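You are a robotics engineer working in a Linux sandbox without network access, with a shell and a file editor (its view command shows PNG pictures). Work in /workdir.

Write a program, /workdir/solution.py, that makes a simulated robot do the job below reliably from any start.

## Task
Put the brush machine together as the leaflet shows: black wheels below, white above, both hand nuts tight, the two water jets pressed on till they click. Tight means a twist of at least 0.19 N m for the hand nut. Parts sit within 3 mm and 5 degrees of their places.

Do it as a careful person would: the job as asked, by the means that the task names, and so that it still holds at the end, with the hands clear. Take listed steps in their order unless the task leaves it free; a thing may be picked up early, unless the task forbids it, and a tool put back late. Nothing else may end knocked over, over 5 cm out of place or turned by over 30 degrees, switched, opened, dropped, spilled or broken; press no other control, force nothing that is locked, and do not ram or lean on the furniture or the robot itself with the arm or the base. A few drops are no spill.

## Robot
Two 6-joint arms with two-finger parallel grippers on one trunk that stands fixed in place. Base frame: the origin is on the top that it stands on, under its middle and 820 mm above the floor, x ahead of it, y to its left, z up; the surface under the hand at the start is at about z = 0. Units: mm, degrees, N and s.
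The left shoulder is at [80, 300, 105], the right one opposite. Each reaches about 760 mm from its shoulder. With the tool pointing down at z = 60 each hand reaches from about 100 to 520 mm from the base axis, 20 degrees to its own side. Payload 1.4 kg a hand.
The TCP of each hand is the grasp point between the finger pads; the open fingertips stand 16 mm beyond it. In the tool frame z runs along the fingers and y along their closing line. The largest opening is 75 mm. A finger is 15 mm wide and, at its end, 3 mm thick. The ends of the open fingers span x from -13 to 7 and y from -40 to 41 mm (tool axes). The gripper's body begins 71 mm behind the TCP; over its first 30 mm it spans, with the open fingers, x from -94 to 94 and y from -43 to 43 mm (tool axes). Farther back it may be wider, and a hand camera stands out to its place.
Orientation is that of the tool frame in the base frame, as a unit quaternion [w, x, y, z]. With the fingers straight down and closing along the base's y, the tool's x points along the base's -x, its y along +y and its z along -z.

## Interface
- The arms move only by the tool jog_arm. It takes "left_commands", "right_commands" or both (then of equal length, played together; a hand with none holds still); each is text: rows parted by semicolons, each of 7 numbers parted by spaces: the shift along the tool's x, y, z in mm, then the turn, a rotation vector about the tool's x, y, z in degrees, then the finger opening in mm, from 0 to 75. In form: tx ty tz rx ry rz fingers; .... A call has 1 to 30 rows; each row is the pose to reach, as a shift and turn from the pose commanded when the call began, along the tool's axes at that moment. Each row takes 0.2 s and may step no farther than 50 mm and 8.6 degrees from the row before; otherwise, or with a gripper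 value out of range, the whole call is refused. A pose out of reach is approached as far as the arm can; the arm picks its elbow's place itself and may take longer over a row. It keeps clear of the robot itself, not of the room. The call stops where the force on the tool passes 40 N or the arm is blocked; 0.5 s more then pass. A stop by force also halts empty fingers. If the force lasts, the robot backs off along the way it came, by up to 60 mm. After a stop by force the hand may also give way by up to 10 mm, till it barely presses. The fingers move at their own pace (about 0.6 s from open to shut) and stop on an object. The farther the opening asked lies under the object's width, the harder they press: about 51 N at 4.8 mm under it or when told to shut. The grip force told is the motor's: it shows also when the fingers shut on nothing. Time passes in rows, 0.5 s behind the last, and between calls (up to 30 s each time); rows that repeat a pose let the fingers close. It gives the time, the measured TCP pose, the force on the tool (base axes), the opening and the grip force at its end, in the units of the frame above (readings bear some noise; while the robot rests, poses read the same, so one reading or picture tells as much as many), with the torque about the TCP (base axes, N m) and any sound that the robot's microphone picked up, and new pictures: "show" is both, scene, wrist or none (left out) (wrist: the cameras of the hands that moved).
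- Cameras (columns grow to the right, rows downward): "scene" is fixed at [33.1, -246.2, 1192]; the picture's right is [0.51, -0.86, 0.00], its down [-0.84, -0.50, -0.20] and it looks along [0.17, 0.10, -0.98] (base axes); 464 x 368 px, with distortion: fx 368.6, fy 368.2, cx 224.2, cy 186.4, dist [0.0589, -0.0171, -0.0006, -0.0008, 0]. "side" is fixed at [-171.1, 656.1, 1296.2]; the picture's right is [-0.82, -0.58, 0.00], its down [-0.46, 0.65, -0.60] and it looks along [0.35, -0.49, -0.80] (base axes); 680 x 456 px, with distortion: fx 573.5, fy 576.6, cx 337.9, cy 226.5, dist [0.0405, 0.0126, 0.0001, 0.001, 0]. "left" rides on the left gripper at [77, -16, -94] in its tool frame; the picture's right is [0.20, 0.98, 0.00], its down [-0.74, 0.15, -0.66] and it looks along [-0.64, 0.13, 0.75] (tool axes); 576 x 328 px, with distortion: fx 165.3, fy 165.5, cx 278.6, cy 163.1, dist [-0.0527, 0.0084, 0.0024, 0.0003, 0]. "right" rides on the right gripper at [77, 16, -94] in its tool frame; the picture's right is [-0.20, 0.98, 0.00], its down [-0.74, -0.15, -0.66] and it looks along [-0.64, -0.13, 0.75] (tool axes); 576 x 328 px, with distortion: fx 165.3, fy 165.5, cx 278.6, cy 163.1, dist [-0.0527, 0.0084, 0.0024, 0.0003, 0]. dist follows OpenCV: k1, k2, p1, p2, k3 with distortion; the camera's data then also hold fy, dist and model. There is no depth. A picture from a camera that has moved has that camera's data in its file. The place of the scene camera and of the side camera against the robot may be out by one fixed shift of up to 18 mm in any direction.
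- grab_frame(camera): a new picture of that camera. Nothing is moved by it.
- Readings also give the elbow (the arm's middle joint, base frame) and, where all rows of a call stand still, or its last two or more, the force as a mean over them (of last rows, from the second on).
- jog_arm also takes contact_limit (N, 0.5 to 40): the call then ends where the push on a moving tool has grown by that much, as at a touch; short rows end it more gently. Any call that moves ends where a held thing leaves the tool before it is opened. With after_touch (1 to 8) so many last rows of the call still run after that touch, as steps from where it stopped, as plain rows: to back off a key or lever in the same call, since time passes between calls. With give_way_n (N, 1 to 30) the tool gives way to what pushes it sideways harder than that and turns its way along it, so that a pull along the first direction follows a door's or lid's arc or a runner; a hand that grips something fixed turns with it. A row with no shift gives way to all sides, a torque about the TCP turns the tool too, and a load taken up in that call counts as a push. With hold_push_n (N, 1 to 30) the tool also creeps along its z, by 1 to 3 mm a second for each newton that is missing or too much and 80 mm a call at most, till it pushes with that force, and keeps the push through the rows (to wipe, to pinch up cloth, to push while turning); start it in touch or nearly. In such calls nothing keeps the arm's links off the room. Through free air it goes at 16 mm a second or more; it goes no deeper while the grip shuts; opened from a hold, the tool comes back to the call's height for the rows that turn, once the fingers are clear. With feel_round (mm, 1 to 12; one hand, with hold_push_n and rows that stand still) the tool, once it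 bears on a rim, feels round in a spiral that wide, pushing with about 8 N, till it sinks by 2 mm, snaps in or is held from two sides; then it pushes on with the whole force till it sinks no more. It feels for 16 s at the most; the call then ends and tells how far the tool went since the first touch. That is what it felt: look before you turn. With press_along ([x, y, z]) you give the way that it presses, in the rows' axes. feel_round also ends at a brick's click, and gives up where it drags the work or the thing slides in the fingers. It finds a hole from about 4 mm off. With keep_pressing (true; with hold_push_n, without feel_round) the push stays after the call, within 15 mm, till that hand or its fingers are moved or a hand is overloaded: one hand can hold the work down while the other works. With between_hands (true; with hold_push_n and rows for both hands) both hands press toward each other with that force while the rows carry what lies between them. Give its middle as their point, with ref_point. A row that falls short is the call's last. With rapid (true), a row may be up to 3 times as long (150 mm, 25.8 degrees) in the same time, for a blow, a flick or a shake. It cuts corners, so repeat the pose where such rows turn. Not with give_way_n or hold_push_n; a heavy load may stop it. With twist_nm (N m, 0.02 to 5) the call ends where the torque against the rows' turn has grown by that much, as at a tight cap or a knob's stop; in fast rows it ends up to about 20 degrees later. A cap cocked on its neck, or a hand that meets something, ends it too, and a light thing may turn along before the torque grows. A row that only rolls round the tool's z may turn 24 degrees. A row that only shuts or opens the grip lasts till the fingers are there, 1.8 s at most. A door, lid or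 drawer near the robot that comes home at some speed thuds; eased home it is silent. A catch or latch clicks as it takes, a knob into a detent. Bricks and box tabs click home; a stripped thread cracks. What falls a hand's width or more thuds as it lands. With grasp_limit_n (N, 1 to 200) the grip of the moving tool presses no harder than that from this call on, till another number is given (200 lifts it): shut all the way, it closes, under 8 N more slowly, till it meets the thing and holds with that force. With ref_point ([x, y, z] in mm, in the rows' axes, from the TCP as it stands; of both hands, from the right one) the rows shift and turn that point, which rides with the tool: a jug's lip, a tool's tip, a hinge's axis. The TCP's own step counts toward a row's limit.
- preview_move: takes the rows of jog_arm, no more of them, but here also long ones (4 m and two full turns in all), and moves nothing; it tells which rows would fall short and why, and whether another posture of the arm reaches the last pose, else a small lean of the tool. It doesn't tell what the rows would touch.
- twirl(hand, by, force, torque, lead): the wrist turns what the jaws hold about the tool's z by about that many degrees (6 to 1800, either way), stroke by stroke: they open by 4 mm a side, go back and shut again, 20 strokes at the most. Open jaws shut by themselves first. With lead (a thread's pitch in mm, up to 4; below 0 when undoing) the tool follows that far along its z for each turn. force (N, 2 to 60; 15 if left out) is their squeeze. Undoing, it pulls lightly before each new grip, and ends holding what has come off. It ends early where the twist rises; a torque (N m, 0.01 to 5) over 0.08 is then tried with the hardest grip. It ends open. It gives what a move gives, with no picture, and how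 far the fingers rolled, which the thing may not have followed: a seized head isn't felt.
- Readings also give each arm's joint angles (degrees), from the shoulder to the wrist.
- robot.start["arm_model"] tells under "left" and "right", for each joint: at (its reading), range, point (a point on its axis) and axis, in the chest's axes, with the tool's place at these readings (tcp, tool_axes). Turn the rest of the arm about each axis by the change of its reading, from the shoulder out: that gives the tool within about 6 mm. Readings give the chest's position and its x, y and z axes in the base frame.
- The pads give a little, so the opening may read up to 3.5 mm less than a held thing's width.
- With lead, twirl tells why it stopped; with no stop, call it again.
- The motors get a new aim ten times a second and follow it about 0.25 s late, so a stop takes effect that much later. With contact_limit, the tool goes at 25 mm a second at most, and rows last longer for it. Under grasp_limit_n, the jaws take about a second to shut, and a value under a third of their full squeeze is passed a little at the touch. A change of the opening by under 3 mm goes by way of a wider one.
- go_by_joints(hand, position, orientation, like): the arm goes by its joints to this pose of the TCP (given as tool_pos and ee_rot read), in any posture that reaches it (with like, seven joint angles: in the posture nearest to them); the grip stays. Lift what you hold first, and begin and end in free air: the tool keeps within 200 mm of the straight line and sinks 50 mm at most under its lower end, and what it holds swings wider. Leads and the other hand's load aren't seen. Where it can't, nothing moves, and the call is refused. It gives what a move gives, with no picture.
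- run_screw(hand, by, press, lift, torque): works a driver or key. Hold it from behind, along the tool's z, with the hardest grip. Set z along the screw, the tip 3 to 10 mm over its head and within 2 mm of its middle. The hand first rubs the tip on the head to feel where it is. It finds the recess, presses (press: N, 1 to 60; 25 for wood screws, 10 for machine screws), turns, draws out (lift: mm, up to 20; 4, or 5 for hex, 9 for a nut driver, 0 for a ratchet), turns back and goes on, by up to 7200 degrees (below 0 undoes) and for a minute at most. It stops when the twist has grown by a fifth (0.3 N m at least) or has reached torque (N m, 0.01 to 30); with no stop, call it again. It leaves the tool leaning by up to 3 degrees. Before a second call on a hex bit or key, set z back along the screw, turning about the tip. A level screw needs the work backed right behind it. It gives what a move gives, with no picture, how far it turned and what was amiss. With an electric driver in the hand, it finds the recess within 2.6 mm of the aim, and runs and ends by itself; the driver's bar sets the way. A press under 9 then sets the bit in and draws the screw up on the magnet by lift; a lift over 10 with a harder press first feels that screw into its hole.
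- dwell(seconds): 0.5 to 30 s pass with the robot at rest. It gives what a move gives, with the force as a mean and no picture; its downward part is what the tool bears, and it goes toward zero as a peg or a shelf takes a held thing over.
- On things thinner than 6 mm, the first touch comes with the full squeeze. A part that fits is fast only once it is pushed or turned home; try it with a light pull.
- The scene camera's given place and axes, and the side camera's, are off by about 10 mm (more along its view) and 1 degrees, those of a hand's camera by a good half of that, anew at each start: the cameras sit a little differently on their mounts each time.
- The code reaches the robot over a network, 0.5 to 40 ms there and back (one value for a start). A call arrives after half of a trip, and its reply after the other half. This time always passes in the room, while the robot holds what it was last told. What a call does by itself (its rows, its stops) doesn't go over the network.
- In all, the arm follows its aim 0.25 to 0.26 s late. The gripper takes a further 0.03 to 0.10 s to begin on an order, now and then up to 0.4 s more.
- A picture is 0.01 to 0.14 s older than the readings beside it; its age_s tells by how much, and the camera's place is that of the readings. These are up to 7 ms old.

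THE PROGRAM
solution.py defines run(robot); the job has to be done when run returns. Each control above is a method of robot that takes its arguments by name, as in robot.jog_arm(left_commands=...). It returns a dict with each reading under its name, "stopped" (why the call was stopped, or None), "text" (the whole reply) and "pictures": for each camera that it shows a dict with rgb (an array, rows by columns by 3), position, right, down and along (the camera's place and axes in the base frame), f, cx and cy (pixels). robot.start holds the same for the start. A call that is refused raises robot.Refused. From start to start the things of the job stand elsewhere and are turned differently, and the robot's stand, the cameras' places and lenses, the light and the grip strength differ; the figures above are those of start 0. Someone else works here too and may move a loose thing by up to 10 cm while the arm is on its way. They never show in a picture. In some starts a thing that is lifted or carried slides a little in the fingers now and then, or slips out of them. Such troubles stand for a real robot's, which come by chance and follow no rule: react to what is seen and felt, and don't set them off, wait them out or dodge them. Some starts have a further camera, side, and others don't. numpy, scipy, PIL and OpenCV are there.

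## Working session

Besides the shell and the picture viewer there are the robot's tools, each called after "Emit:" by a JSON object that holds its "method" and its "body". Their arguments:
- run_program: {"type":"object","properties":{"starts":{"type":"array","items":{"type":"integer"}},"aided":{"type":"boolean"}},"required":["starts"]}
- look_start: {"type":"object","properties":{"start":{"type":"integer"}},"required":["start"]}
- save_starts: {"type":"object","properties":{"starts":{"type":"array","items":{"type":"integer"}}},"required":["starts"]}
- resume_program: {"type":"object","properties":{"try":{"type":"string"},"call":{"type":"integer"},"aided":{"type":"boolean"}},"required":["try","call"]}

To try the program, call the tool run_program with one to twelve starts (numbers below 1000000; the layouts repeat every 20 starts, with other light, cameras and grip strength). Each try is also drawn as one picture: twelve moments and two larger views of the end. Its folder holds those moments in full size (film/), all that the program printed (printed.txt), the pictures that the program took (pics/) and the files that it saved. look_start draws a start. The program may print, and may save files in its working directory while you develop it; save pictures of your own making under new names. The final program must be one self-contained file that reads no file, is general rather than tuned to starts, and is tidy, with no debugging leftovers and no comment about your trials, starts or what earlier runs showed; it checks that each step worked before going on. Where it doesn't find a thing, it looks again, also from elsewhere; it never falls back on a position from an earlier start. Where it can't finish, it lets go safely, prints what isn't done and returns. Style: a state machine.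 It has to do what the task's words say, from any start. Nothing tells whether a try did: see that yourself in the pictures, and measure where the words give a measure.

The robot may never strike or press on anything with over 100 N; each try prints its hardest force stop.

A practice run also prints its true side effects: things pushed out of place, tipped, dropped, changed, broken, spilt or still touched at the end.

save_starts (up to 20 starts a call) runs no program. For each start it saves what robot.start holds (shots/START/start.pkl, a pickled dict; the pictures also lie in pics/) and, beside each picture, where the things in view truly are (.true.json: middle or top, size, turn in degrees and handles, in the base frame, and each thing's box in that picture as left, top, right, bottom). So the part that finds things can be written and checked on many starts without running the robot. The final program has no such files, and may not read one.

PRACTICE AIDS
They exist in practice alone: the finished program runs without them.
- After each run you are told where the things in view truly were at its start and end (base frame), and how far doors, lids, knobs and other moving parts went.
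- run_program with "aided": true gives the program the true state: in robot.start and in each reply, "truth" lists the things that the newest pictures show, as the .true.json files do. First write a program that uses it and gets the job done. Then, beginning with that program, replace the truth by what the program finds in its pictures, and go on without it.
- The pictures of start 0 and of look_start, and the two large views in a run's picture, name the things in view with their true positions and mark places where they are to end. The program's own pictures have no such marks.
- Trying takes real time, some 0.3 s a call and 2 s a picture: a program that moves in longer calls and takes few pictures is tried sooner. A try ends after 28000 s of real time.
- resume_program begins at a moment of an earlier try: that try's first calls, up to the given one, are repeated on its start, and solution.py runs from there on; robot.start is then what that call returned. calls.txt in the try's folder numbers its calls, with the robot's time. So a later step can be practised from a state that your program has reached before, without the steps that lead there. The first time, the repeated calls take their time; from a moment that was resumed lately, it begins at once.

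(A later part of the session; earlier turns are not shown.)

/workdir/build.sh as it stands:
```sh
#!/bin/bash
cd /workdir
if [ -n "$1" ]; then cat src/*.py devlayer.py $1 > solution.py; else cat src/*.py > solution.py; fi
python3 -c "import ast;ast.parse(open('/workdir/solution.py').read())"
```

```bash
cd /workdir; ls runs/014_start15 | head -20; grep -n "guard\|missed" runs/014_start15/printed.txt | head -40; tail -n 120 runs/014_start15/trace.txt | cut -c1-220
```

```text
calls.txt
film
film.png
log.pkl
pics
printed.txt
solution.py
trace.txt
5:864 1831 lower: the splash guard has missed its guide
6:889 1864 lower: the splash guard has missed its guide
812 1728   look r macbas:1.00 splgua:0.98 | splgua[-3.2 -0.8 -0.7] y-0.3 macbas[-2.7  0.2 -0.2] y-0.4
815 1731   look r macbas:1.00 splgua:0.86 | macbas[-2.7  0.2 -0.2] y-0.4
816 1735   settle [-0.2  0.2  0.3  0.   0.1  0. ] droop [ 0.5 -2.9  2.6 -0.5 -0.3 -0.8]
817 1736   fingers 0 F[-2.3  0.6  0. ] w5.2
818 1736   look r macbas:1.00 | macbas[-2.7  0.2 -0.2] y-0.4
819 1739 > bring
824 1764   retrace MOVED splgua
824 1764   look l macbas:0.79 watjet:0.88 watjet:0.91 blawhe:0.65 blawhe:0.72 sparin:1.00 sparin:0.70 splpan:0.92 solbru:0.89 whiwhe:0.95 cladis:0.73 cladis:0.78 hannut:1.00 hannut:1.00 whiwhe:0.92 splgua:1.00 | macbas[-
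825 1764   look l macbas:0.76 watjet:0.84 watjet:0.93 blawhe:0.78 blawhe:0.73 sparin:1.00 sparin:0.70 splpan:0.93 solbru:1.00 whiwhe:0.95 cladis:0.82 cladis:0.77 hannut:1.00 hannut:1.00 whiwhe:0.93 splgua:1.00 | macbas[-
826 1764   look r macbas:0.76 watjet:1.00 watjet:0.73 splpan:0.91 whiwhe:0.78 cladis:0.99 hannut:0.65 | macbas[-2.7  0.2 -0.2] y-0.4
828 1774   settle [-0.3  0.5  0.1  0.2  0.   0. ] droop [ 0.8 -4.1  3.6 -0.  -3.   0.3]
829 1774   look l macbas:0.78 watjet:0.80 watjet:0.93 blawhe:0.65 blawhe:0.66 sparin:1.00 sparin:0.70 splpan:0.91 solbru:1.00 whiwhe:0.95 cladis:0.72 cladis:0.70 hannut:1.00 hannut:1.00 whiwhe:0.85 splgua:0.91 | macbas[-
830 1774   look r macbas:0.85 watjet:0.79 watjet:0.64 splpan:0.90 whiwhe:0.87 cladis:0.83 hannut:0.75 | macbas[-2.7  0.2 -0.2] y-0.4
832 1782   settle [ 0.   0.1 -0.2  0.1  0.1  0.1] droop [ 0.6 -3.2  2.8  0.3 -3.5  0.7]
833 1782   look l macbas:0.73 watjet:0.88 watjet:0.93 blawhe:0.80 blawhe:0.78 sparin:0.94 sparin:0.79 splpan:0.94 solbru:0.80 whiwhe:0.95 cladis:0.81 cladis:0.98 hannut:1.00 hannut:1.00 whiwhe:0.92 splgua:0.88 | macbas[-
834 1782   look r macbas:0.82 watjet:0.79 watjet:0.64 splpan:0.85 whiwhe:0.95 cladis:0.83 hannut:0.72 | macbas[-2.7  0.2 -0.2] y-0.4
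836 1791   settle [-0.3  0.2 -1.1 -0.3  0.2  0.1] droop [ 0.6 -1.8  2.6  0.6 -2.2  0.5]
837 1791   look l macbas:0.78 watjet:0.84 watjet:0.95 blawhe:0.76 blawhe:0.73 sparin:1.00 sparin:1.00 splpan:0.92 solbru:0.80 whiwhe:0.95 cladis:0.89 cladis:0.69 hannut:1.00 hannut:1.00 whiwhe:0.95 splgua:0.87 | macbas[-
838 1791   look r macbas:0.82 watjet:1.00 watjet:0.82 splpan:0.94 whiwhe:0.81 cladis:0.83 hannut:0.72 | macbas[-2.7  0.2 -0.2] y-0.4
838 1791 > lower
839 1793   lower to 42.5  h 46.7 off [ 1.3  4.9 46.7  1.7 -5.7 -0.4] F[ 4.5 -0.8  6.1] w5.3 T[ 423. -161.  186.] y90.0 t6
840 1795   lower to 42.5 {'push': 2} h 46.5 off [ 1.6  4.2 46.5  1.5 -5.8 -0.2] F[-0.4 -1.8  3.8] w5.3 T[ 423. -161.  186.] y90.0 t6
841 1796   lower to 46.5  h 49.6 off [-0.2  1.2 49.6  0.4 -5.9  0.1] F[-2.8 -0.7 -3.8] w5.3 T[ 421. -164.  189.] y90.0 t6
842 1796   look l macbas:0.77 watjet:0.80 watjet:0.93 blawhe:0.73 blawhe:0.73 sparin:1.00 sparin:1.00 splpan:0.93 solbru:0.80 whiwhe:0.93 cladis:0.78 cladis:0.73 hannut:1.00 whiwhe:0.91 splgua:0.91 | macbas[-2.7  0.2 -0.
843 1796   look r macbas:0.84 watjet:1.00 watjet:0.65 splpan:0.87 whiwhe:0.89 cladis:0.92 hannut:0.74 | macbas[-2.7  0.2 -0.2] y-0.4
845 1803   lower to 49.3  h 50.0 off [-0.   1.4 50.   0.4 -6.1  0.1] F[-4.8 -1.6 -5.2] w5.3 T[ 421. -164.  189.] y90.0 t6
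845 1803   stir to 49.2 (2, 4) h 50.0 off [-0.   1.4 50.   0.4 -6.1  0.1] F[-4.8 -1.6 -5.2] w5.3 T[ 421. -164.  189.] y90.0 t6
846 1805   lower to 38.0  h 45.7 off [ 1.6  4.5 45.7  2.1 -5.6 -0.4] F[ 2.9 -0.9  6.7] w5.3 T[ 423. -162.  185.] y90.0 t6
847 1806   lower to 38.0 {'push': 2} h 45.2 off [ 1.5  4.1 45.2  1.9 -5.6 -0.4] F[ 0.5 -1.7  7.1] w5.3 T[ 423. -162.  185.] y90.0 t6
848 1807   lower to 45.2  h 47.6 off [ 1.6  5.3 47.6  1.4 -6.  -0.1] F[-4.7 -1.5 -6. ] w5.3 T[ 423. -161.  187.] y90.0 t6
849 1807   look l macbas:0.74 watjet:0.80 watjet:1.00 blawhe:0.93 blawhe:0.70 sparin:1.00 sparin:1.00 splpan:0.95 solbru:0.80 whiwhe:0.96 cladis:0.89 cladis:0.74 hannut:1.00 whiwhe:0.95 splgua:0.87 | macbas[-2.7  0.2 -0.
850 1807   look r macbas:0.82 watjet:0.88 watjet:0.72 splpan:0.85 whiwhe:0.93 cladis:0.88 hannut:0.83 | macbas[-2.7  0.2 -0.2] y-0.4
852 1815   lower to 47.7  h 48.4 off [ 1.1  2.9 48.4  0.8 -6.   0. ] F[3.7 0.1 2.2] w5.3 T[ 423. -163.  188.] y90.0 t6
852 1815   stir to 47.5 (3.5, 5.5) h 48.4 off [ 1.1  2.9 48.4  0.8 -6.   0. ] F[3.7 0.1 2.2] w5.3 T[ 423. -163.  188.] y90.0 t6
853 1816   lower to 36.4  h 46.2 off [ 1.2  4.4 46.2  1.7 -5.9 -0.3] F[ 1.2 -0.4  7. ] w5.3 T[ 423. -162.  186.] y90.0 t6
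854 1818   lower to 36.4 {'push': 2} h 45.1 off [ 1.5  5.6 45.1  1.8 -5.9 -0.2] F[ 2.1 -2.4  9.4] w5.3 T[ 423. -160.  185.] y90.0 t6
855 1819   lower to 45.1  h 47.8 off [ 1.4  3.5 47.8  1.2 -6.1 -0. ] F[-7.2 -1.  -5.7] w5.3 T[ 423. -163.  187.] y90.0 t6
856 1819   look l macbas:0.78 watjet:0.82 watjet:0.92 blawhe:0.92 blawhe:0.68 sparin:1.00 sparin:1.00 splpan:0.94 solbru:0.70 whiwhe:0.96 cladis:0.89 cladis:0.74 hannut:1.00 whiwhe:0.88 splgua:0.87 | macbas[-2.7  0.2 -0.
857 1819   look r macbas:0.84 watjet:1.00 watjet:0.74 splpan:0.94 whiwhe:0.90 cladis:0.89 hannut:0.70 | macbas[-2.7  0.2 -0.2] y-0.4
859 1826   lower to 47.6  h 48.2 off [ 1.2  3.1 48.2  1.  -6.  -0. ] F[ 1.7 -0.9 -0.7] w5.3 T[ 423. -163.  188.] y90.0 t6
859 1826   stir to 47.0 (2, 4) h 48.2 off [ 1.2  3.1 48.2  1.  -6.  -0. ] F[ 1.7 -0.9 -0.7] w5.3 T[ 423. -163.  188.] y90.0 t6
860 1828   lower to 36.2  h 45.0 off [ 1.3  6.8 45.   2.2 -5.5 -0.4] F[ 2.8 -0.3  7.8] w5.3 T[ 423. -160.  185.] y90.0 t6
861 1830   lower to 36.2 {'push': 2} h 44.6 off [ 1.4  6.3 44.6  2.1 -5.5 -0.3] F[ 2.  -1.5 10.6] w5.3 T[ 423. -160.  185.] y90.0 t6
862 1831   lower to 44.6  h 46.6 off [ 1.2  6.3 46.6  1.6 -5.8 -0. ] F[-3.5 -0.6 -3.1] w5.3 T[ 423. -160.  186.] y90.0 t6
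863 1831   look l macbas:0.73 watjet:0.89 watjet:0.94 blawhe:0.82 blawhe:0.76 sparin:1.00 sparin:1.00 splpan:0.93 solbru:0.80 whiwhe:0.95 cladis:0.79 hannut:1.00 whiwhe:0.92 splgua:0.94 | macbas[-2.7  0.2 -0.2] y-0.4
864 1831   look r macbas:0.81 watjet:0.87 watjet:0.69 splpan:0.86 whiwhe:0.96 cladis:0.92 hannut:0.82 | macbas[-2.7  0.2 -0.2] y-0.4
864 1831 TROUBLE lower: the splash guard has missed its guide
864 1831 > recover
866 1834   lower to 58.9 (0,) h 53.0 off [ 1.   0.1 53.   0.1 -7.7 -0. ] F[5.8 0.5 2.7] w5.3 T[ 421. -165.  192.] y90.0 t8
867 1835   lower to 65.0 (0,) h 63.4 off [-0.6 -0.4 63.4  0.2 -8.  -0.1] F[-1.8 -0.9 -5.2] w5.3 T[ 419. -165.  202.] y90.0 t8
867 1835 > bring
871 1839   look l macbas:0.79 watjet:0.84 watjet:1.00 blawhe:0.81 blawhe:0.75 sparin:0.70 sparin:1.00 splpan:0.90 solbru:0.80 whiwhe:0.94 cladis:0.77 hannut:1.00 whiwhe:0.93 splgua:0.94 | macbas[-2.7  0.2 -0.2] y-0.4
872 1839   look l macbas:0.80 watjet:0.86 watjet:1.00 blawhe:0.69 blawhe:0.75 sparin:0.70 sparin:1.00 splpan:0.94 solbru:0.80 whiwhe:0.94 cladis:0.78 hannut:1.00 whiwhe:0.86 splgua:0.94 | macbas[-2.7  0.2 -0.2] y-0.4
873 1839   look r macbas:0.79 watjet:0.83 watjet:0.67 splpan:0.92 whiwhe:0.93 cladis:0.89 hannut:0.79 | macbas[-2.7  0.2 -0.2] y-0.4
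875 1848   settle [ 0.1 -0.7 -0.6 -0.1  0.1  0. ] droop [ 0.  -3.1  2.1  0.7 -3.2  0.6]
876 1848   look l macbas:0.78 watjet:0.88 watjet:0.91 blawhe:0.82 blawhe:0.70 sparin:0.93 sparin:1.00 splpan:0.93 solbru:0.80 whiwhe:0.96 cladis:0.78 cladis:0.79 hannut:1.00 whiwhe:0.86 splgua:0.96 | macbas[-2.7  0.2 -0.
877 1848   look r macbas:0.82 watjet:1.00 watjet:0.64 splpan:0.96 whiwhe:0.88 cladis:0.83 hannut:0.73 | macbas[-2.7  0.2 -0.2] y-0.4
877 1848 > lower
878 1850   lower to 42.9  h 47.6 off [ 1.   3.6 47.6  1.2 -5.8 -0.2] F[ 3.4 -0.5  6. ] w5.3 T[ 423. -161.  187.] y90.0 t6
879 1852   lower to 42.9 {'push': 2} h 47.1 off [ 1.   4.  47.1  1.2 -5.9 -0. ] F[ 2.9 -0.3  6.6] w5.3 T[ 423. -161.  187.] y90.0 t6
880 1852   lower to 47.1  h 48.6 off [ 0.9  3.1 48.6  0.9 -6.  -0.1] F[-4.2 -0.1 -4.5] w5.3 T[ 423. -162.  187.] y90.0 t6
881 1852   look l macbas:0.82 watjet:0.91 watjet:0.91 blawhe:0.91 blawhe:0.63 sparin:1.00 sparin:1.00 splpan:0.94 solbru:0.80 whiwhe:0.97 cladis:0.78 cladis:0.51 hannut:1.00 whiwhe:0.89 splgua:0.85 | macbas[-2.7  0.2 -0.
882 1852   look r macbas:0.82 watjet:1.00 watjet:0.68 splpan:0.97 whiwhe:0.77 cladis:0.91 hannut:0.79 | macbas[-2.7  0.2 -0.2] y-0.3
884 1860   lower to 48.6  h 50.3 off [-0.4 -1.1 50.3 -0.1 -5.9 -0.3] F[-3.9 -0.5 -5.7] w5.3 T[ 421. -164.  190.] y90.0 t6
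884 1860   stir to 47.7 (2, 4) h 50.3 off [-0.4 -1.1 50.3 -0.1 -5.9 -0.3] F[-3.9 -0.5 -5.7] w5.3 T[ 421. -164.  190.] y90.0 t6
885 1861   lower to 38.3  h 45.4 off [ 0.5  8.7 45.4  2.2 -5.6  0.1] F[-0.1  0.6  3.6] w5.3 T[ 422. -157.  185.] y90.0 t6
886 1863   lower to 38.3 {'push': 2} h 44.8 off [ 0.5  8.2 44.8  1.9 -5.6  0.1] F[0.7 0.  6.5] w5.3 T[ 422. -157.  185.] y90.0 t6
887 1864   lower to 44.8  h 46.3 off [ 1.1  7.2 46.3  1.9 -5.8  0. ] F[-0.5  0.8 -1.8] w5.3 T[ 422. -158.  186.] y90.0 t6
888 1864   look l macbas:0.70 watjet:0.95 watjet:0.93 blawhe:0.79 blawhe:0.72 sparin:1.00 sparin:0.70 splpan:0.97 solbru:0.80 whiwhe:0.96 cladis:0.62 cladis:0.82 hannut:1.00 hannut:1.00 whiwhe:0.95 splgua:0.91 | macbas[-
889 1864   look r macbas:0.80 watjet:0.87 watjet:0.63 splpan:0.94 whiwhe:0.92 cladis:0.85 hannut:0.79 | macbas[-2.8  0.2 -0.2] y-0.3
889 1864 TROUBLE lower: the splash guard has missed its guide
889 1864 > recover
891 1867   lower to 58.5 (0,) h 51.3 off [ 1.3  1.  51.3  0.1 -7.6 -0. ] F[ 8.  -0.5  3.6] w5.3 T[ 422. -163.  190.] y90.0 t7
892 1869   lower to 63.3 (0,) h 58.2 off [-0.5 -1.2 58.2 -0.4 -7.7 -0.1] F[-1.9 -0.5 -4.3] w5.3 T[ 420. -165.  197.] y90.0 t8
893 1870   lower to 65.0 (0,) h 62.9 off [ 1.9 -1.1 62.9 -0.2 -8.4 -0.1] F[-2.6 -0.8 -5.5] w5.3 T[ 421. -165.  202.] y90.0 t8
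893 1870 > bring
897 1874   look l macbas:0.76 watjet:0.86 watjet:0.93 blawhe:0.72 blawhe:0.66 sparin:1.00 sparin:0.88 splpan:0.93 solbru:0.89 whiwhe:0.99 cladis:0.81 cladis:0.73 hannut:1.00 hannut:1.00 whiwhe:0.92 splgua:0.96 | macbas[-
898 1874   look l macbas:0.82 watjet:0.84 watjet:0.93 blawhe:0.71 blawhe:0.76 sparin:0.58 sparin:0.94 splpan:0.88 solbru:0.80 whiwhe:1.00 cladis:0.72 cladis:0.74 hannut:1.00 hannut:1.00 whiwhe:0.92 splgua:0.94 | macbas[-
899 1874   look r macbas:0.88 watjet:0.81 watjet:0.72 splpan:0.93 whiwhe:0.87 cladis:0.92 hannut:0.72 | macbas[-2.8  0.2 -0.2] y-0.3
901 1883   settle [ 1.1  0.5 -2.5 -0.2  0.3  0.1] droop [-0.1  3.7  2.   1.2 -3.5  0.8]
902 1883   look l macbas:0.79 watjet:0.95 watjet:0.91 blawhe:0.79 blawhe:0.71 sparin:0.70 sparin:1.00 splpan:0.94 solbru:0.80 whiwhe:0.96 cladis:0.81 cladis:0.74 hannut:1.00 hannut:1.00 whiwhe:0.88 splgua:0.90 | macbas[-
903 1883   look r macbas:0.84 watjet:0.82 watjet:0.71 splpan:0.96 whiwhe:0.93 cladis:0.92 hannut:0.70 | macbas[-2.8  0.2 -0.2] y-0.3
905 1892   settle [ 0.4 -0.1 -0.1 -0.1  0.  -0.1] droop [ 0.3  5.4  2.3  0.7 -2.7  1.6]
906 1892   look l macbas:0.75 watjet:0.86 watjet:0.94 blawhe:0.76 blawhe:0.67 sparin:1.00 sparin:1.00 splpan:0.93 solbru:0.80 whiwhe:0.98 cladis:0.89 cladis:0.67 hannut:1.00 hannut:1.00 whiwhe:0.94 splgua:0.91 | macbas[-
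907 1892   look r macbas:0.82 watjet:0.70 watjet:0.86 splpan:0.98 whiwhe:0.97 cladis:0.91 hannut:0.81 | macbas[-2.8  0.2 -0.2] y-0.3
907 1892 > lower
908 1894   lower to 43.1  h 49.8 off [-0.7  0.5 49.8  0.2 -6.5  0.1] F[-7.9  0.8 -6.3] w5.3 T[ 420. -165.  189.] y91.0 t6
909 1895   lower to 43.1 {'push': 2} h 49.4 off [-0.8  0.8 49.4  0.3 -6.5  0.2] F[-2.7 -0.7  1.7] w5.3 T[ 420. -165.  189.] y91.0 t6
910 1896   lower to 49.4  h 55.3 off [ 0.2 -0.1 55.3  0.3 -6.8  0.1] F[-7.3 -1.2 -6.9] w5.3 T[ 420. -165.  195.] y91.0 t7
911 1896   look l macbas:0.81 watjet:0.86 watjet:0.90 blawhe:0.90 blawhe:0.74 sparin:1.00 sparin:1.00 splpan:0.92 solbru:0.80 whiwhe:0.98 cladis:0.89 cladis:0.51 hannut:1.00 whiwhe:0.87 splgua:0.88 | macbas[-2.8  0.2 -0.
912 1896   look r macbas:0.87 watjet:0.81 watjet:0.71 splpan:0.82 whiwhe:0.95 cladis:0.85 hannut:0.70 | macbas[-2.8  0.2 -0.2] y-0.3
914 1904   lower to 44.1  h 50.2 off [-0.3 -0.8 50.2  0.  -6.6 -0. ] F[-7.  -0.6 -6.4] w5.3 T[ 420. -166.  190.] y90.0 t7
914 1904   stir to 54.4 (2, 4) h 50.2 off [-0.3 -0.8 50.2  0.  -6.6 -0. ] F[-7.  -0.6 -6.4] w5.3 T[ 420. -166.  190.] y90.0 t7
915 1906   lower to 38.2  h 45.6 off [-0.  -0.  45.6  0.  -6.4  0. ] F[-1.2 -0.4  0.6] w5.3 T[ 421. -165.  185.] y91.0 t6
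916 1907   lower to 38.2 {'push': 2} h 40.2 off [ 0.5 -1.6 40.2 -0.2 -5.6 -0.4] F[-0.1  1.2  1.4] w5.3 T[ 422. -166.  180.] y90.0 t6
917 1909   lower to 28.2  h 35.4 off [ 1.  -1.2 35.4 -0.1 -4.2 -0.3] F[-8.3  0.1 -6.2] w5.3 T[ 424. -166.  175.] y90.0 t4
918 1910   lower to 28.2 {'push': 2} h 30.6 off [ 0.6 -0.7 30.6 -0.2 -3.6 -0.2] F[ 0.3 -0.1  0.8] w5.3 T[ 425. -166.  171.] y90.0 t4
919 1912   lower to 18.6  h 26.5 off [ 1.  -1.4 26.5 -0.  -2.4 -0.3] F[-8.2  0.3 -6.2] w5.3 T[ 426. -166.  166.] y90.0 t3
920 1913   lower to 18.6 {'push': 2} h 21.0 off [ 0.9 -1.2 21.  -0.2 -2.1 -0.3] F[0.8 0.3 1.2] w5.3 T[ 426. -166.  161.] y90.0 t2
921 1915   lower to 9.0  h 15.7 off [ 1.  -1.4 15.7  0.2 -1.1 -0.3] F[-9.1 -0.9 -5. ] w5.3 T[ 427. -166.  156.] y90.0 t1
922 1916   lower to 9.0 {'push': 2} h 13.5 off [ 0.4 -1.8 13.5 -0.1 -0.7 -0.3] F[-4.8 -0.5 -2.7] w5.3 T[ 427. -167.  154.] y90.0 t1
923 1917   lower to 13.5  h 11.3 off [ 0.7 -1.3 11.3 -0.1 -0.8 -0.2] F[8.2 0.4 2.1] w5.3 T[ 427. -166.  151.] y90.0 t1
924 1917   look l macbas:0.82 watjet:0.83 watjet:0.92 blawhe:0.76 blawhe:0.68 sparin:1.00 sparin:1.00 splpan:0.93 solbru:0.70 whiwhe:0.98 cladis:0.64 cladis:0.80 hannut:1.00 whiwhe:0.94 splgua:0.85 | macbas[-2.8  0.2 -0.
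925 1917   look r macbas:0.85 watjet:0.76 blawhe:1.00 splpan:0.73 whiwhe:0.89 cladis:0.89 hannut:0.98 | macbas[-2.8  0.2 -0.2] y-0.3
927 1924   lower to 2.3  h 1.1 off [-0.  -1.6  1.1 -0.6  0.2 -0.2] F[7.  1.3 1.4] w5.3 T[ 428. -165.  141.] y90.0 t1
927 1924   stir to 10.8 (3.5, 5.5) h 1.1 off [-0.  -1.6  1.1 -0.6  0.2 -0.2] F[7.  1.3 1.4] w5.3 T[ 428. -165.  141.] y90.0 t1
928 1924   look l macbas:0.76 watjet:0.81 watjet:0.97 blawhe:0.88 blawhe:0.68 sparin:1.00 sparin:1.00 splpan:0.94 solbru:0.80 whiwhe:0.98 cladis:0.77 cladis:0.84 hannut:1.00 whiwhe:0.92 splgua:0.84 | macbas[-2.8  0.2 -0.
929 1924   look r macbas:0.85 watjet:0.77 blawhe:1.00 splpan:0.70 whiwhe:0.83 cladis:0.84 hannut:0.98 | macbas[-2.8  0.2 -0.2] y-0.3
929 1924 > release
930 1926   fingers 34.0 F[4.2 1.5 0.9] w34.7
931 1928 > verify
932 1928   look l macbas:0.79 watjet:0.89 watjet:0.92 blawhe:0.82 blawhe:0.68 sparin:1.00 sparin:1.00 splpan:0.90 solbru:0.80 whiwhe:0.98 cladis:0.78 cladis:0.80 hannut:1.00 whiwhe:0.94 splgua:0.90 | macbas[-2.8  0.2 -0.
932 1928 > choose
932 1928 > inspect
935 1939   look r macbas:0.79 watjet:0.58 watjet:0.46 blawhe:0.90 blawhe:0.90 splpan:0.59 solbru:0.96 whiwhe:0.94 cladis:0.82 cladis:1.00 hannut:1.00 hannut:0.73 whiwhe:0.93 splgua:0.96 | macbas[-2.8  0.2 -0.2] y-0.3
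937 1942   look r macbas:0.83 watjet:0.89 watjet:0.92 blawhe:0.69 blawhe:0.74 splpan:0.76 solbru:0.95 whiwhe:0.88 whiwhe:0.93 splgua:1.00 | macbas[-2.8  0.2 -0.2] y-0.3
939 1945   look r macbas:0.88 watjet:0.69 watjet:0.84 blawhe:0.81 blawhe:0.88 splpan:0.68 solbru:0.76 whiwhe:0.90 cladis:0.91 cladis:0.83 hannut:0.86 hannut:1.00 whiwhe:0.89 splgua:1.00 | macbas[-2.8  0.2 -0.2] y-0.3
939 1945 > finish
940 1952 TROUBLE The brush machine is together.
940 1952 cpu 131
```

```bash
cd /workdir; cat devlayer.py | head -120; for d in runs/013_*; do echo $d; cat $d/printed.txt | cut -c1-120; done
```

```text
# ----- development layer -----
import pickle, time, traceback, functools, os
np.set_printoptions(precision=1, suppress=True, linewidth=200)
NAMES={'brush machine base':MACHINE,'splash pan':PAN,'sole brush':SOLE,'splash guard':GUARD,'black brush wheel':BLACK_WHEEL,'white brush wheel':WHITE_WHEEL,'spacer ring':SPACER,'clamp disc':DISC,'hand nut':NUT,'water jet':JET}
class Rec:
    def __init__(s,robot):
        s._r=robot; s.start=robot.start; s.Refused=robot.Refused; s.log=[]; s.clock=0; s.truth=robot.start.get('truth')
    def __getattr__(s,name):
        def call(**kw):
            try: r=getattr(s._r,name)(**kw)
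            except s.Refused as x: s.log.append((name,kw,{'refused':str(x)})); raise
            e=dict(r); e.pop('text',None)
            if r.get('pictures'): e['pictures']={c:{**p,'rgb':cv2.imencode('.png',np.asarray(p['rgb']))[1].tobytes()} for c,p in r['pictures'].items()}
            s.log.append((name,kw,e)); s.clock=r.get('clock',s.clock)
            if r.get('truth'): s.truth=r['truth']
            extra={k:v for k,v in r.items() if 'reach' in k or not k.startswith(('left','right','chest','stopped')) and k not in('clock','text','pictures','truth','stopped','taken')}
            if extra or r.get('stopped'): say('   !!',r.get('stopped'),extra)
            return r
        return call
    def dump(s): pickle.dump(dict(start=s.start,log=s.log),open('log.pkl','wb'))
REC=None
LINES=[]
def say(*a): LINES.append(' '.join(['%d %.0f'%(len(REC.log),REC.clock),*map(str,a)]))
def vs_truth(t):
    c=apply(t.place(),(0,0,30.5 if t.kind is MACHINE else {PAN:8.5,SOLE:18,NUT:11}.get(t.kind,t.kind.height/2)))
    T=[x for x in REC.truth or [] if NAMES.get(x['name']) is t.kind]
    if not T: return '-'
    x=min(T,key=lambda x:norm(c-x['centre'])); d=c-x['centre']
    return '%s%s%s'%(d,' y%.1f'%wrap(yaw_of(t.place())-x['yaw']-(0 if t.kind is NUT else 90),t.kind.symmetry) if t.kind.symmetry else '',' t%.1f/%s'%(tilt_of(t.place()),x['tilt']) if x['tilt'] or tilt_of(t.place())>1 else '')
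def trace(cls,name,fmt=None,before=False):
    f=getattr(cls,name)
    @functools.wraps(f)
    def g(s,*a,**k):
        if before: say('>',name,*[getattr(x,'side',None) or getattr(getattr(x,'kind',x),'name','') for x in a])
        r=f(s,*a,**k)
        t=fmt(s,r,*a,**k) if fmt else None
        if t is not None: say(' ',name,t)
        return r
    setattr(cls,name,g)
def short(t): return ''.join(w[:3] for w in t.kind.name.split())
def look_fmt(b,r,arm,lead=None,view=None):
    sup=r[1]; m=[t for t in (lead,arm.held,b.machine) if t in sup]
    return arm.side[0]+' '+' '.join('%s:%.2f'%(short(t),v) for t,v in sup.items())+' | '+' '.join(short(t)+vs_truth(t) for t in dict.fromkeys(m))
def force(arm): return 'F%s w%.1f'%(np.array(arm.reply[arm.side+'_ft_force']),arm.width)
def tr(name): return [(x['centre'],x['yaw'],x['tilt']) for x in REC.truth or [] if name in x['name']]
def near_truth(t):
    T=[x for x in REC.truth or [] if NAMES.get(x['name']) is t.kind]
    if not T: return ''
    x=min(T,key=lambda x:norm(apply(t.place(),(0,0,t.kind.height/2))-x['centre'])); return 'T%s y%s t%s'%(np.array(x['centre']),x['yaw'],x['tilt'])
def install():
    global print
    trace(Bench,'look',look_fmt)
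    trace(Bench,'find',lambda b,r,arm,view,kind,*a,**k:kind.name+(' %s %s'%(r.place()[:3,3],vs_truth(r)) if r else ' -'))
    trace(Bench,'calibrate_camera',lambda b,r,arm:gap(arm.camera.pose,arm.stated_mount))
    trace(Arm,'fingers',lambda a,r,o:'%s %s'%(o,force(a)))
    for n in ('lower','stir'): trace(Hand,n,lambda j,r,seat,h,*a,**k:'to %.1f %s h %.1f off %s %s %s'%(h,a or k or '',j.height(seat),gap(j.arm.held.place(),j.bench.machine.place()@seat),force(j.arm),near_truth(j.arm.held)))
    trace(Hand,'swing',lambda j,r,nut,grasp,a,b,*c,**k:'%.0f>%.0f at %.1f h %.1f tw %.2f %s %s'%(a,b,j.hand_yaw(grasp),nut.pose[2,3]-111,j.twist(),force(j.arm),near_truth(nut)) if k else None)
    trace(Bench,'retrace',lambda b,r,arm,v,t,*a:'MOVED '+short(t) if r else None)
    trace(Arm,'settle',lambda a,r,goal,**k:'%s droop %s'%(gap(a.place(),goal),a.droop*10))
    trace(Planner,'plan',lambda p,r,*a:'%s %s direct %s at %s head %.0f pitch %.0f q %s'%(short(r.part),r.arm.side,r.direct,r.part.place()[:3,3],heading(r.part.place()@r.grasp),180-tilt_of(r.grasp),r.arm.angles_for(r.part.place()@r.grasp).round()))
    trace(Planner,'stroke_for',lambda p,r,*a:np.array(r))
    for st in State:
        if st is not State.DONE: trace(Job,st.name.lower(),None,True)
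    real=print
    def both(*a,**k): k and real(*a,**k); say('TROUBLE',*a); real('%d %.0f'%(len(REC.log),REC.clock),*a)
    print=both
def run(robot):
    global REC
    REC=Rec(robot); install(); t=time.process_time()
    try: dev_run(REC)
    except Exception: print(traceback.format_exc()[-500:])
    finally:
        REC.dump(); say('cpu %.0f'%(time.process_time()-t)); open('trace.txt','w').write('\n'.join(LINES)+'\n')
def which(robot):
    p=[x for x in robot.start['truth'] if x['name']=='splash pan'][0]['centre']
    return min(PANS,key=lambda k:norm(np.array(PANS[k])-p[:2]))
PANS={0: [478.0, 343.0], 1: [470.0, 346.0], 2: [449.0, 336.0], 3: [430.0, 329.0], 4: [443.0, 335.0], 5: [463.0, 325.0], 7: [456.0, 341.0], 8: [480.0, 327.0], 9: [439.0, 337.0], 10: [473.0, 339.0], 11: [470.0, 325.0], 12: [442.0, 332.0], 13: [428.0, 326.0], 14: [440.0, 339.0], 15: [456.0, 330.0], 17: [459.0, 319.0], 18: [456.0, 333.0], 19: [464.0, 340.0]}
runs/013_start103
The water jet has clicked on.
The water jet has clicked on.
The hand nut is tight: the wrist reads 1.03 N m.
The hand nut is tight: the wrist reads 1.05 N m.
The brush machine is together.
runs/013_start108
The water jet has clicked on.
pick: the water jet is not where it was
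The water jet has clicked on.
The hand nut is tight: the wrist reads 0.69 N m.
The hand nut is tight: the wrist reads 0.96 N m.
The brush machine is together.
runs/013_start11
The water jet has clicked on.
lower: the water jet has missed its guide
The water jet has clicked on.
The hand nut is tight: the wrist reads 1.14 N m.
The hand nut is tight: the wrist reads 1.24 N m.
choose: the splash guard cannot be taken from where it seems to be
search: the left arm was stopped: stopped in row 10 (left hand): the force on the tool passed its limit at 40 N (the rea
choose: the splash guard cannot be taken from where it seems to be
choose: the splash guard cannot be taken from where it seems to be
choose: the splash guard cannot be taken from where it seems to be
choose: the splash guard cannot be taken from where it seems to be
choose: the splash guard cannot be taken from where it seems to be
choose: the splash guard cannot be taken from where it seems to be
choose: the splash guard cannot be taken from where it seems to be
Not done: splash guard
runs/013_start110
pick: the splash pan is not where it was
The water jet has clicked on.
The water jet has clicked on.
The hand nut is tight: the wrist reads 0.89 N m.
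The hand nut is tight: the wrist reads 0.88 N m.
The brush machine is together.
runs/013_start12
The water jet has clicked on.
The water jet has clicked on.
The hand nut is tight: the wrist reads 0.98 N m.
The hand nut is tight: the wrist reads 0.64 N m.
The brush machine is together.
runs/013_start13
pick: the sole brush is not where it was
pick: the fingers do not get down to the sole brush
pick: the fingers do not get down to the sole brush
pick: the fingers do not get down to the sole brush
pick: the fingers do not get down to the sole brush
pick: the fingers do not get down to the sole brush
pick: the fingers do not get down to the sole brush
pick: the fingers do not get down to the sole brush
pick: the fingers do not get down to the sole brush
Not done: sole brush, water jet, water jet, black wheel, black wheel, spacer ring, spacer ring, white wheel, white wheel
runs/013_start15
The water jet has clicked on.
The water jet has clicked on.
The hand nut is tight: the wrist reads 0.86 N m.
The hand nut is tight: the wrist reads 0.63 N m.
choose: the splash guard cannot be taken from where it seems to be
search: the left arm was stopped: stopped in row 10 (left hand): the force on the tool passed its limit at 40 N (the rea
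choose: the splash guard cannot be taken from where it seems to be
choose: the splash guard cannot be taken from where it seems to be
choose: the splash guard cannot be taken from where it seems to be
choose: the splash guard cannot be taken from where it seems to be
choose: the splash guard cannot be taken from where it seems to be
choose: the splash guard cannot be taken from where it seems to be
choose: the splash guard cannot be taken from where it seems to be
Not done: splash guard
runs/013_start17
The water jet has clicked on.
pick: the water jet is not where it was
The water jet has clicked on.
The hand nut is tight: the wrist reads 1.09 N m.
The hand nut is tight: the wrist reads 0.77 N m.
The brush machine is together.
runs/013_start18
The water jet has clicked on.
The water jet has clicked on.
pick: the spacer ring is not where it was
The hand nut is tight: the wrist reads 0.82 N m.
The hand nut is tight: the wrist reads 1.30 N m.
The brush machine is together.
runs/013_start19
The water jet has clicked on.
The water jet has clicked on.
pick: the right arm was stopped: stopped in row 6 (right hand): the held thing left the tool; the commanded pose is now 
The hand nut is tight: the wrist reads 0.97 N m.
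The hand nut is tight: the wrist reads 0.69 N m.
The brush machine is together.
```

```bash
cd /workdir; ./build.sh; awk 'length>120{print FILENAME": "FNR}' solution.py; wc -l solution.py; grep -n -i "truth\|pickle\|open(\|debug\|trial" solution.py; python3 -m pyflakes solution.py 2>&1 | head; rm -rf old/src_015; cp -r src old/src_015; cp solution.py old/solution_015.py
```

```text
2023 solution.py
python3.13: No module named pyflakes
```

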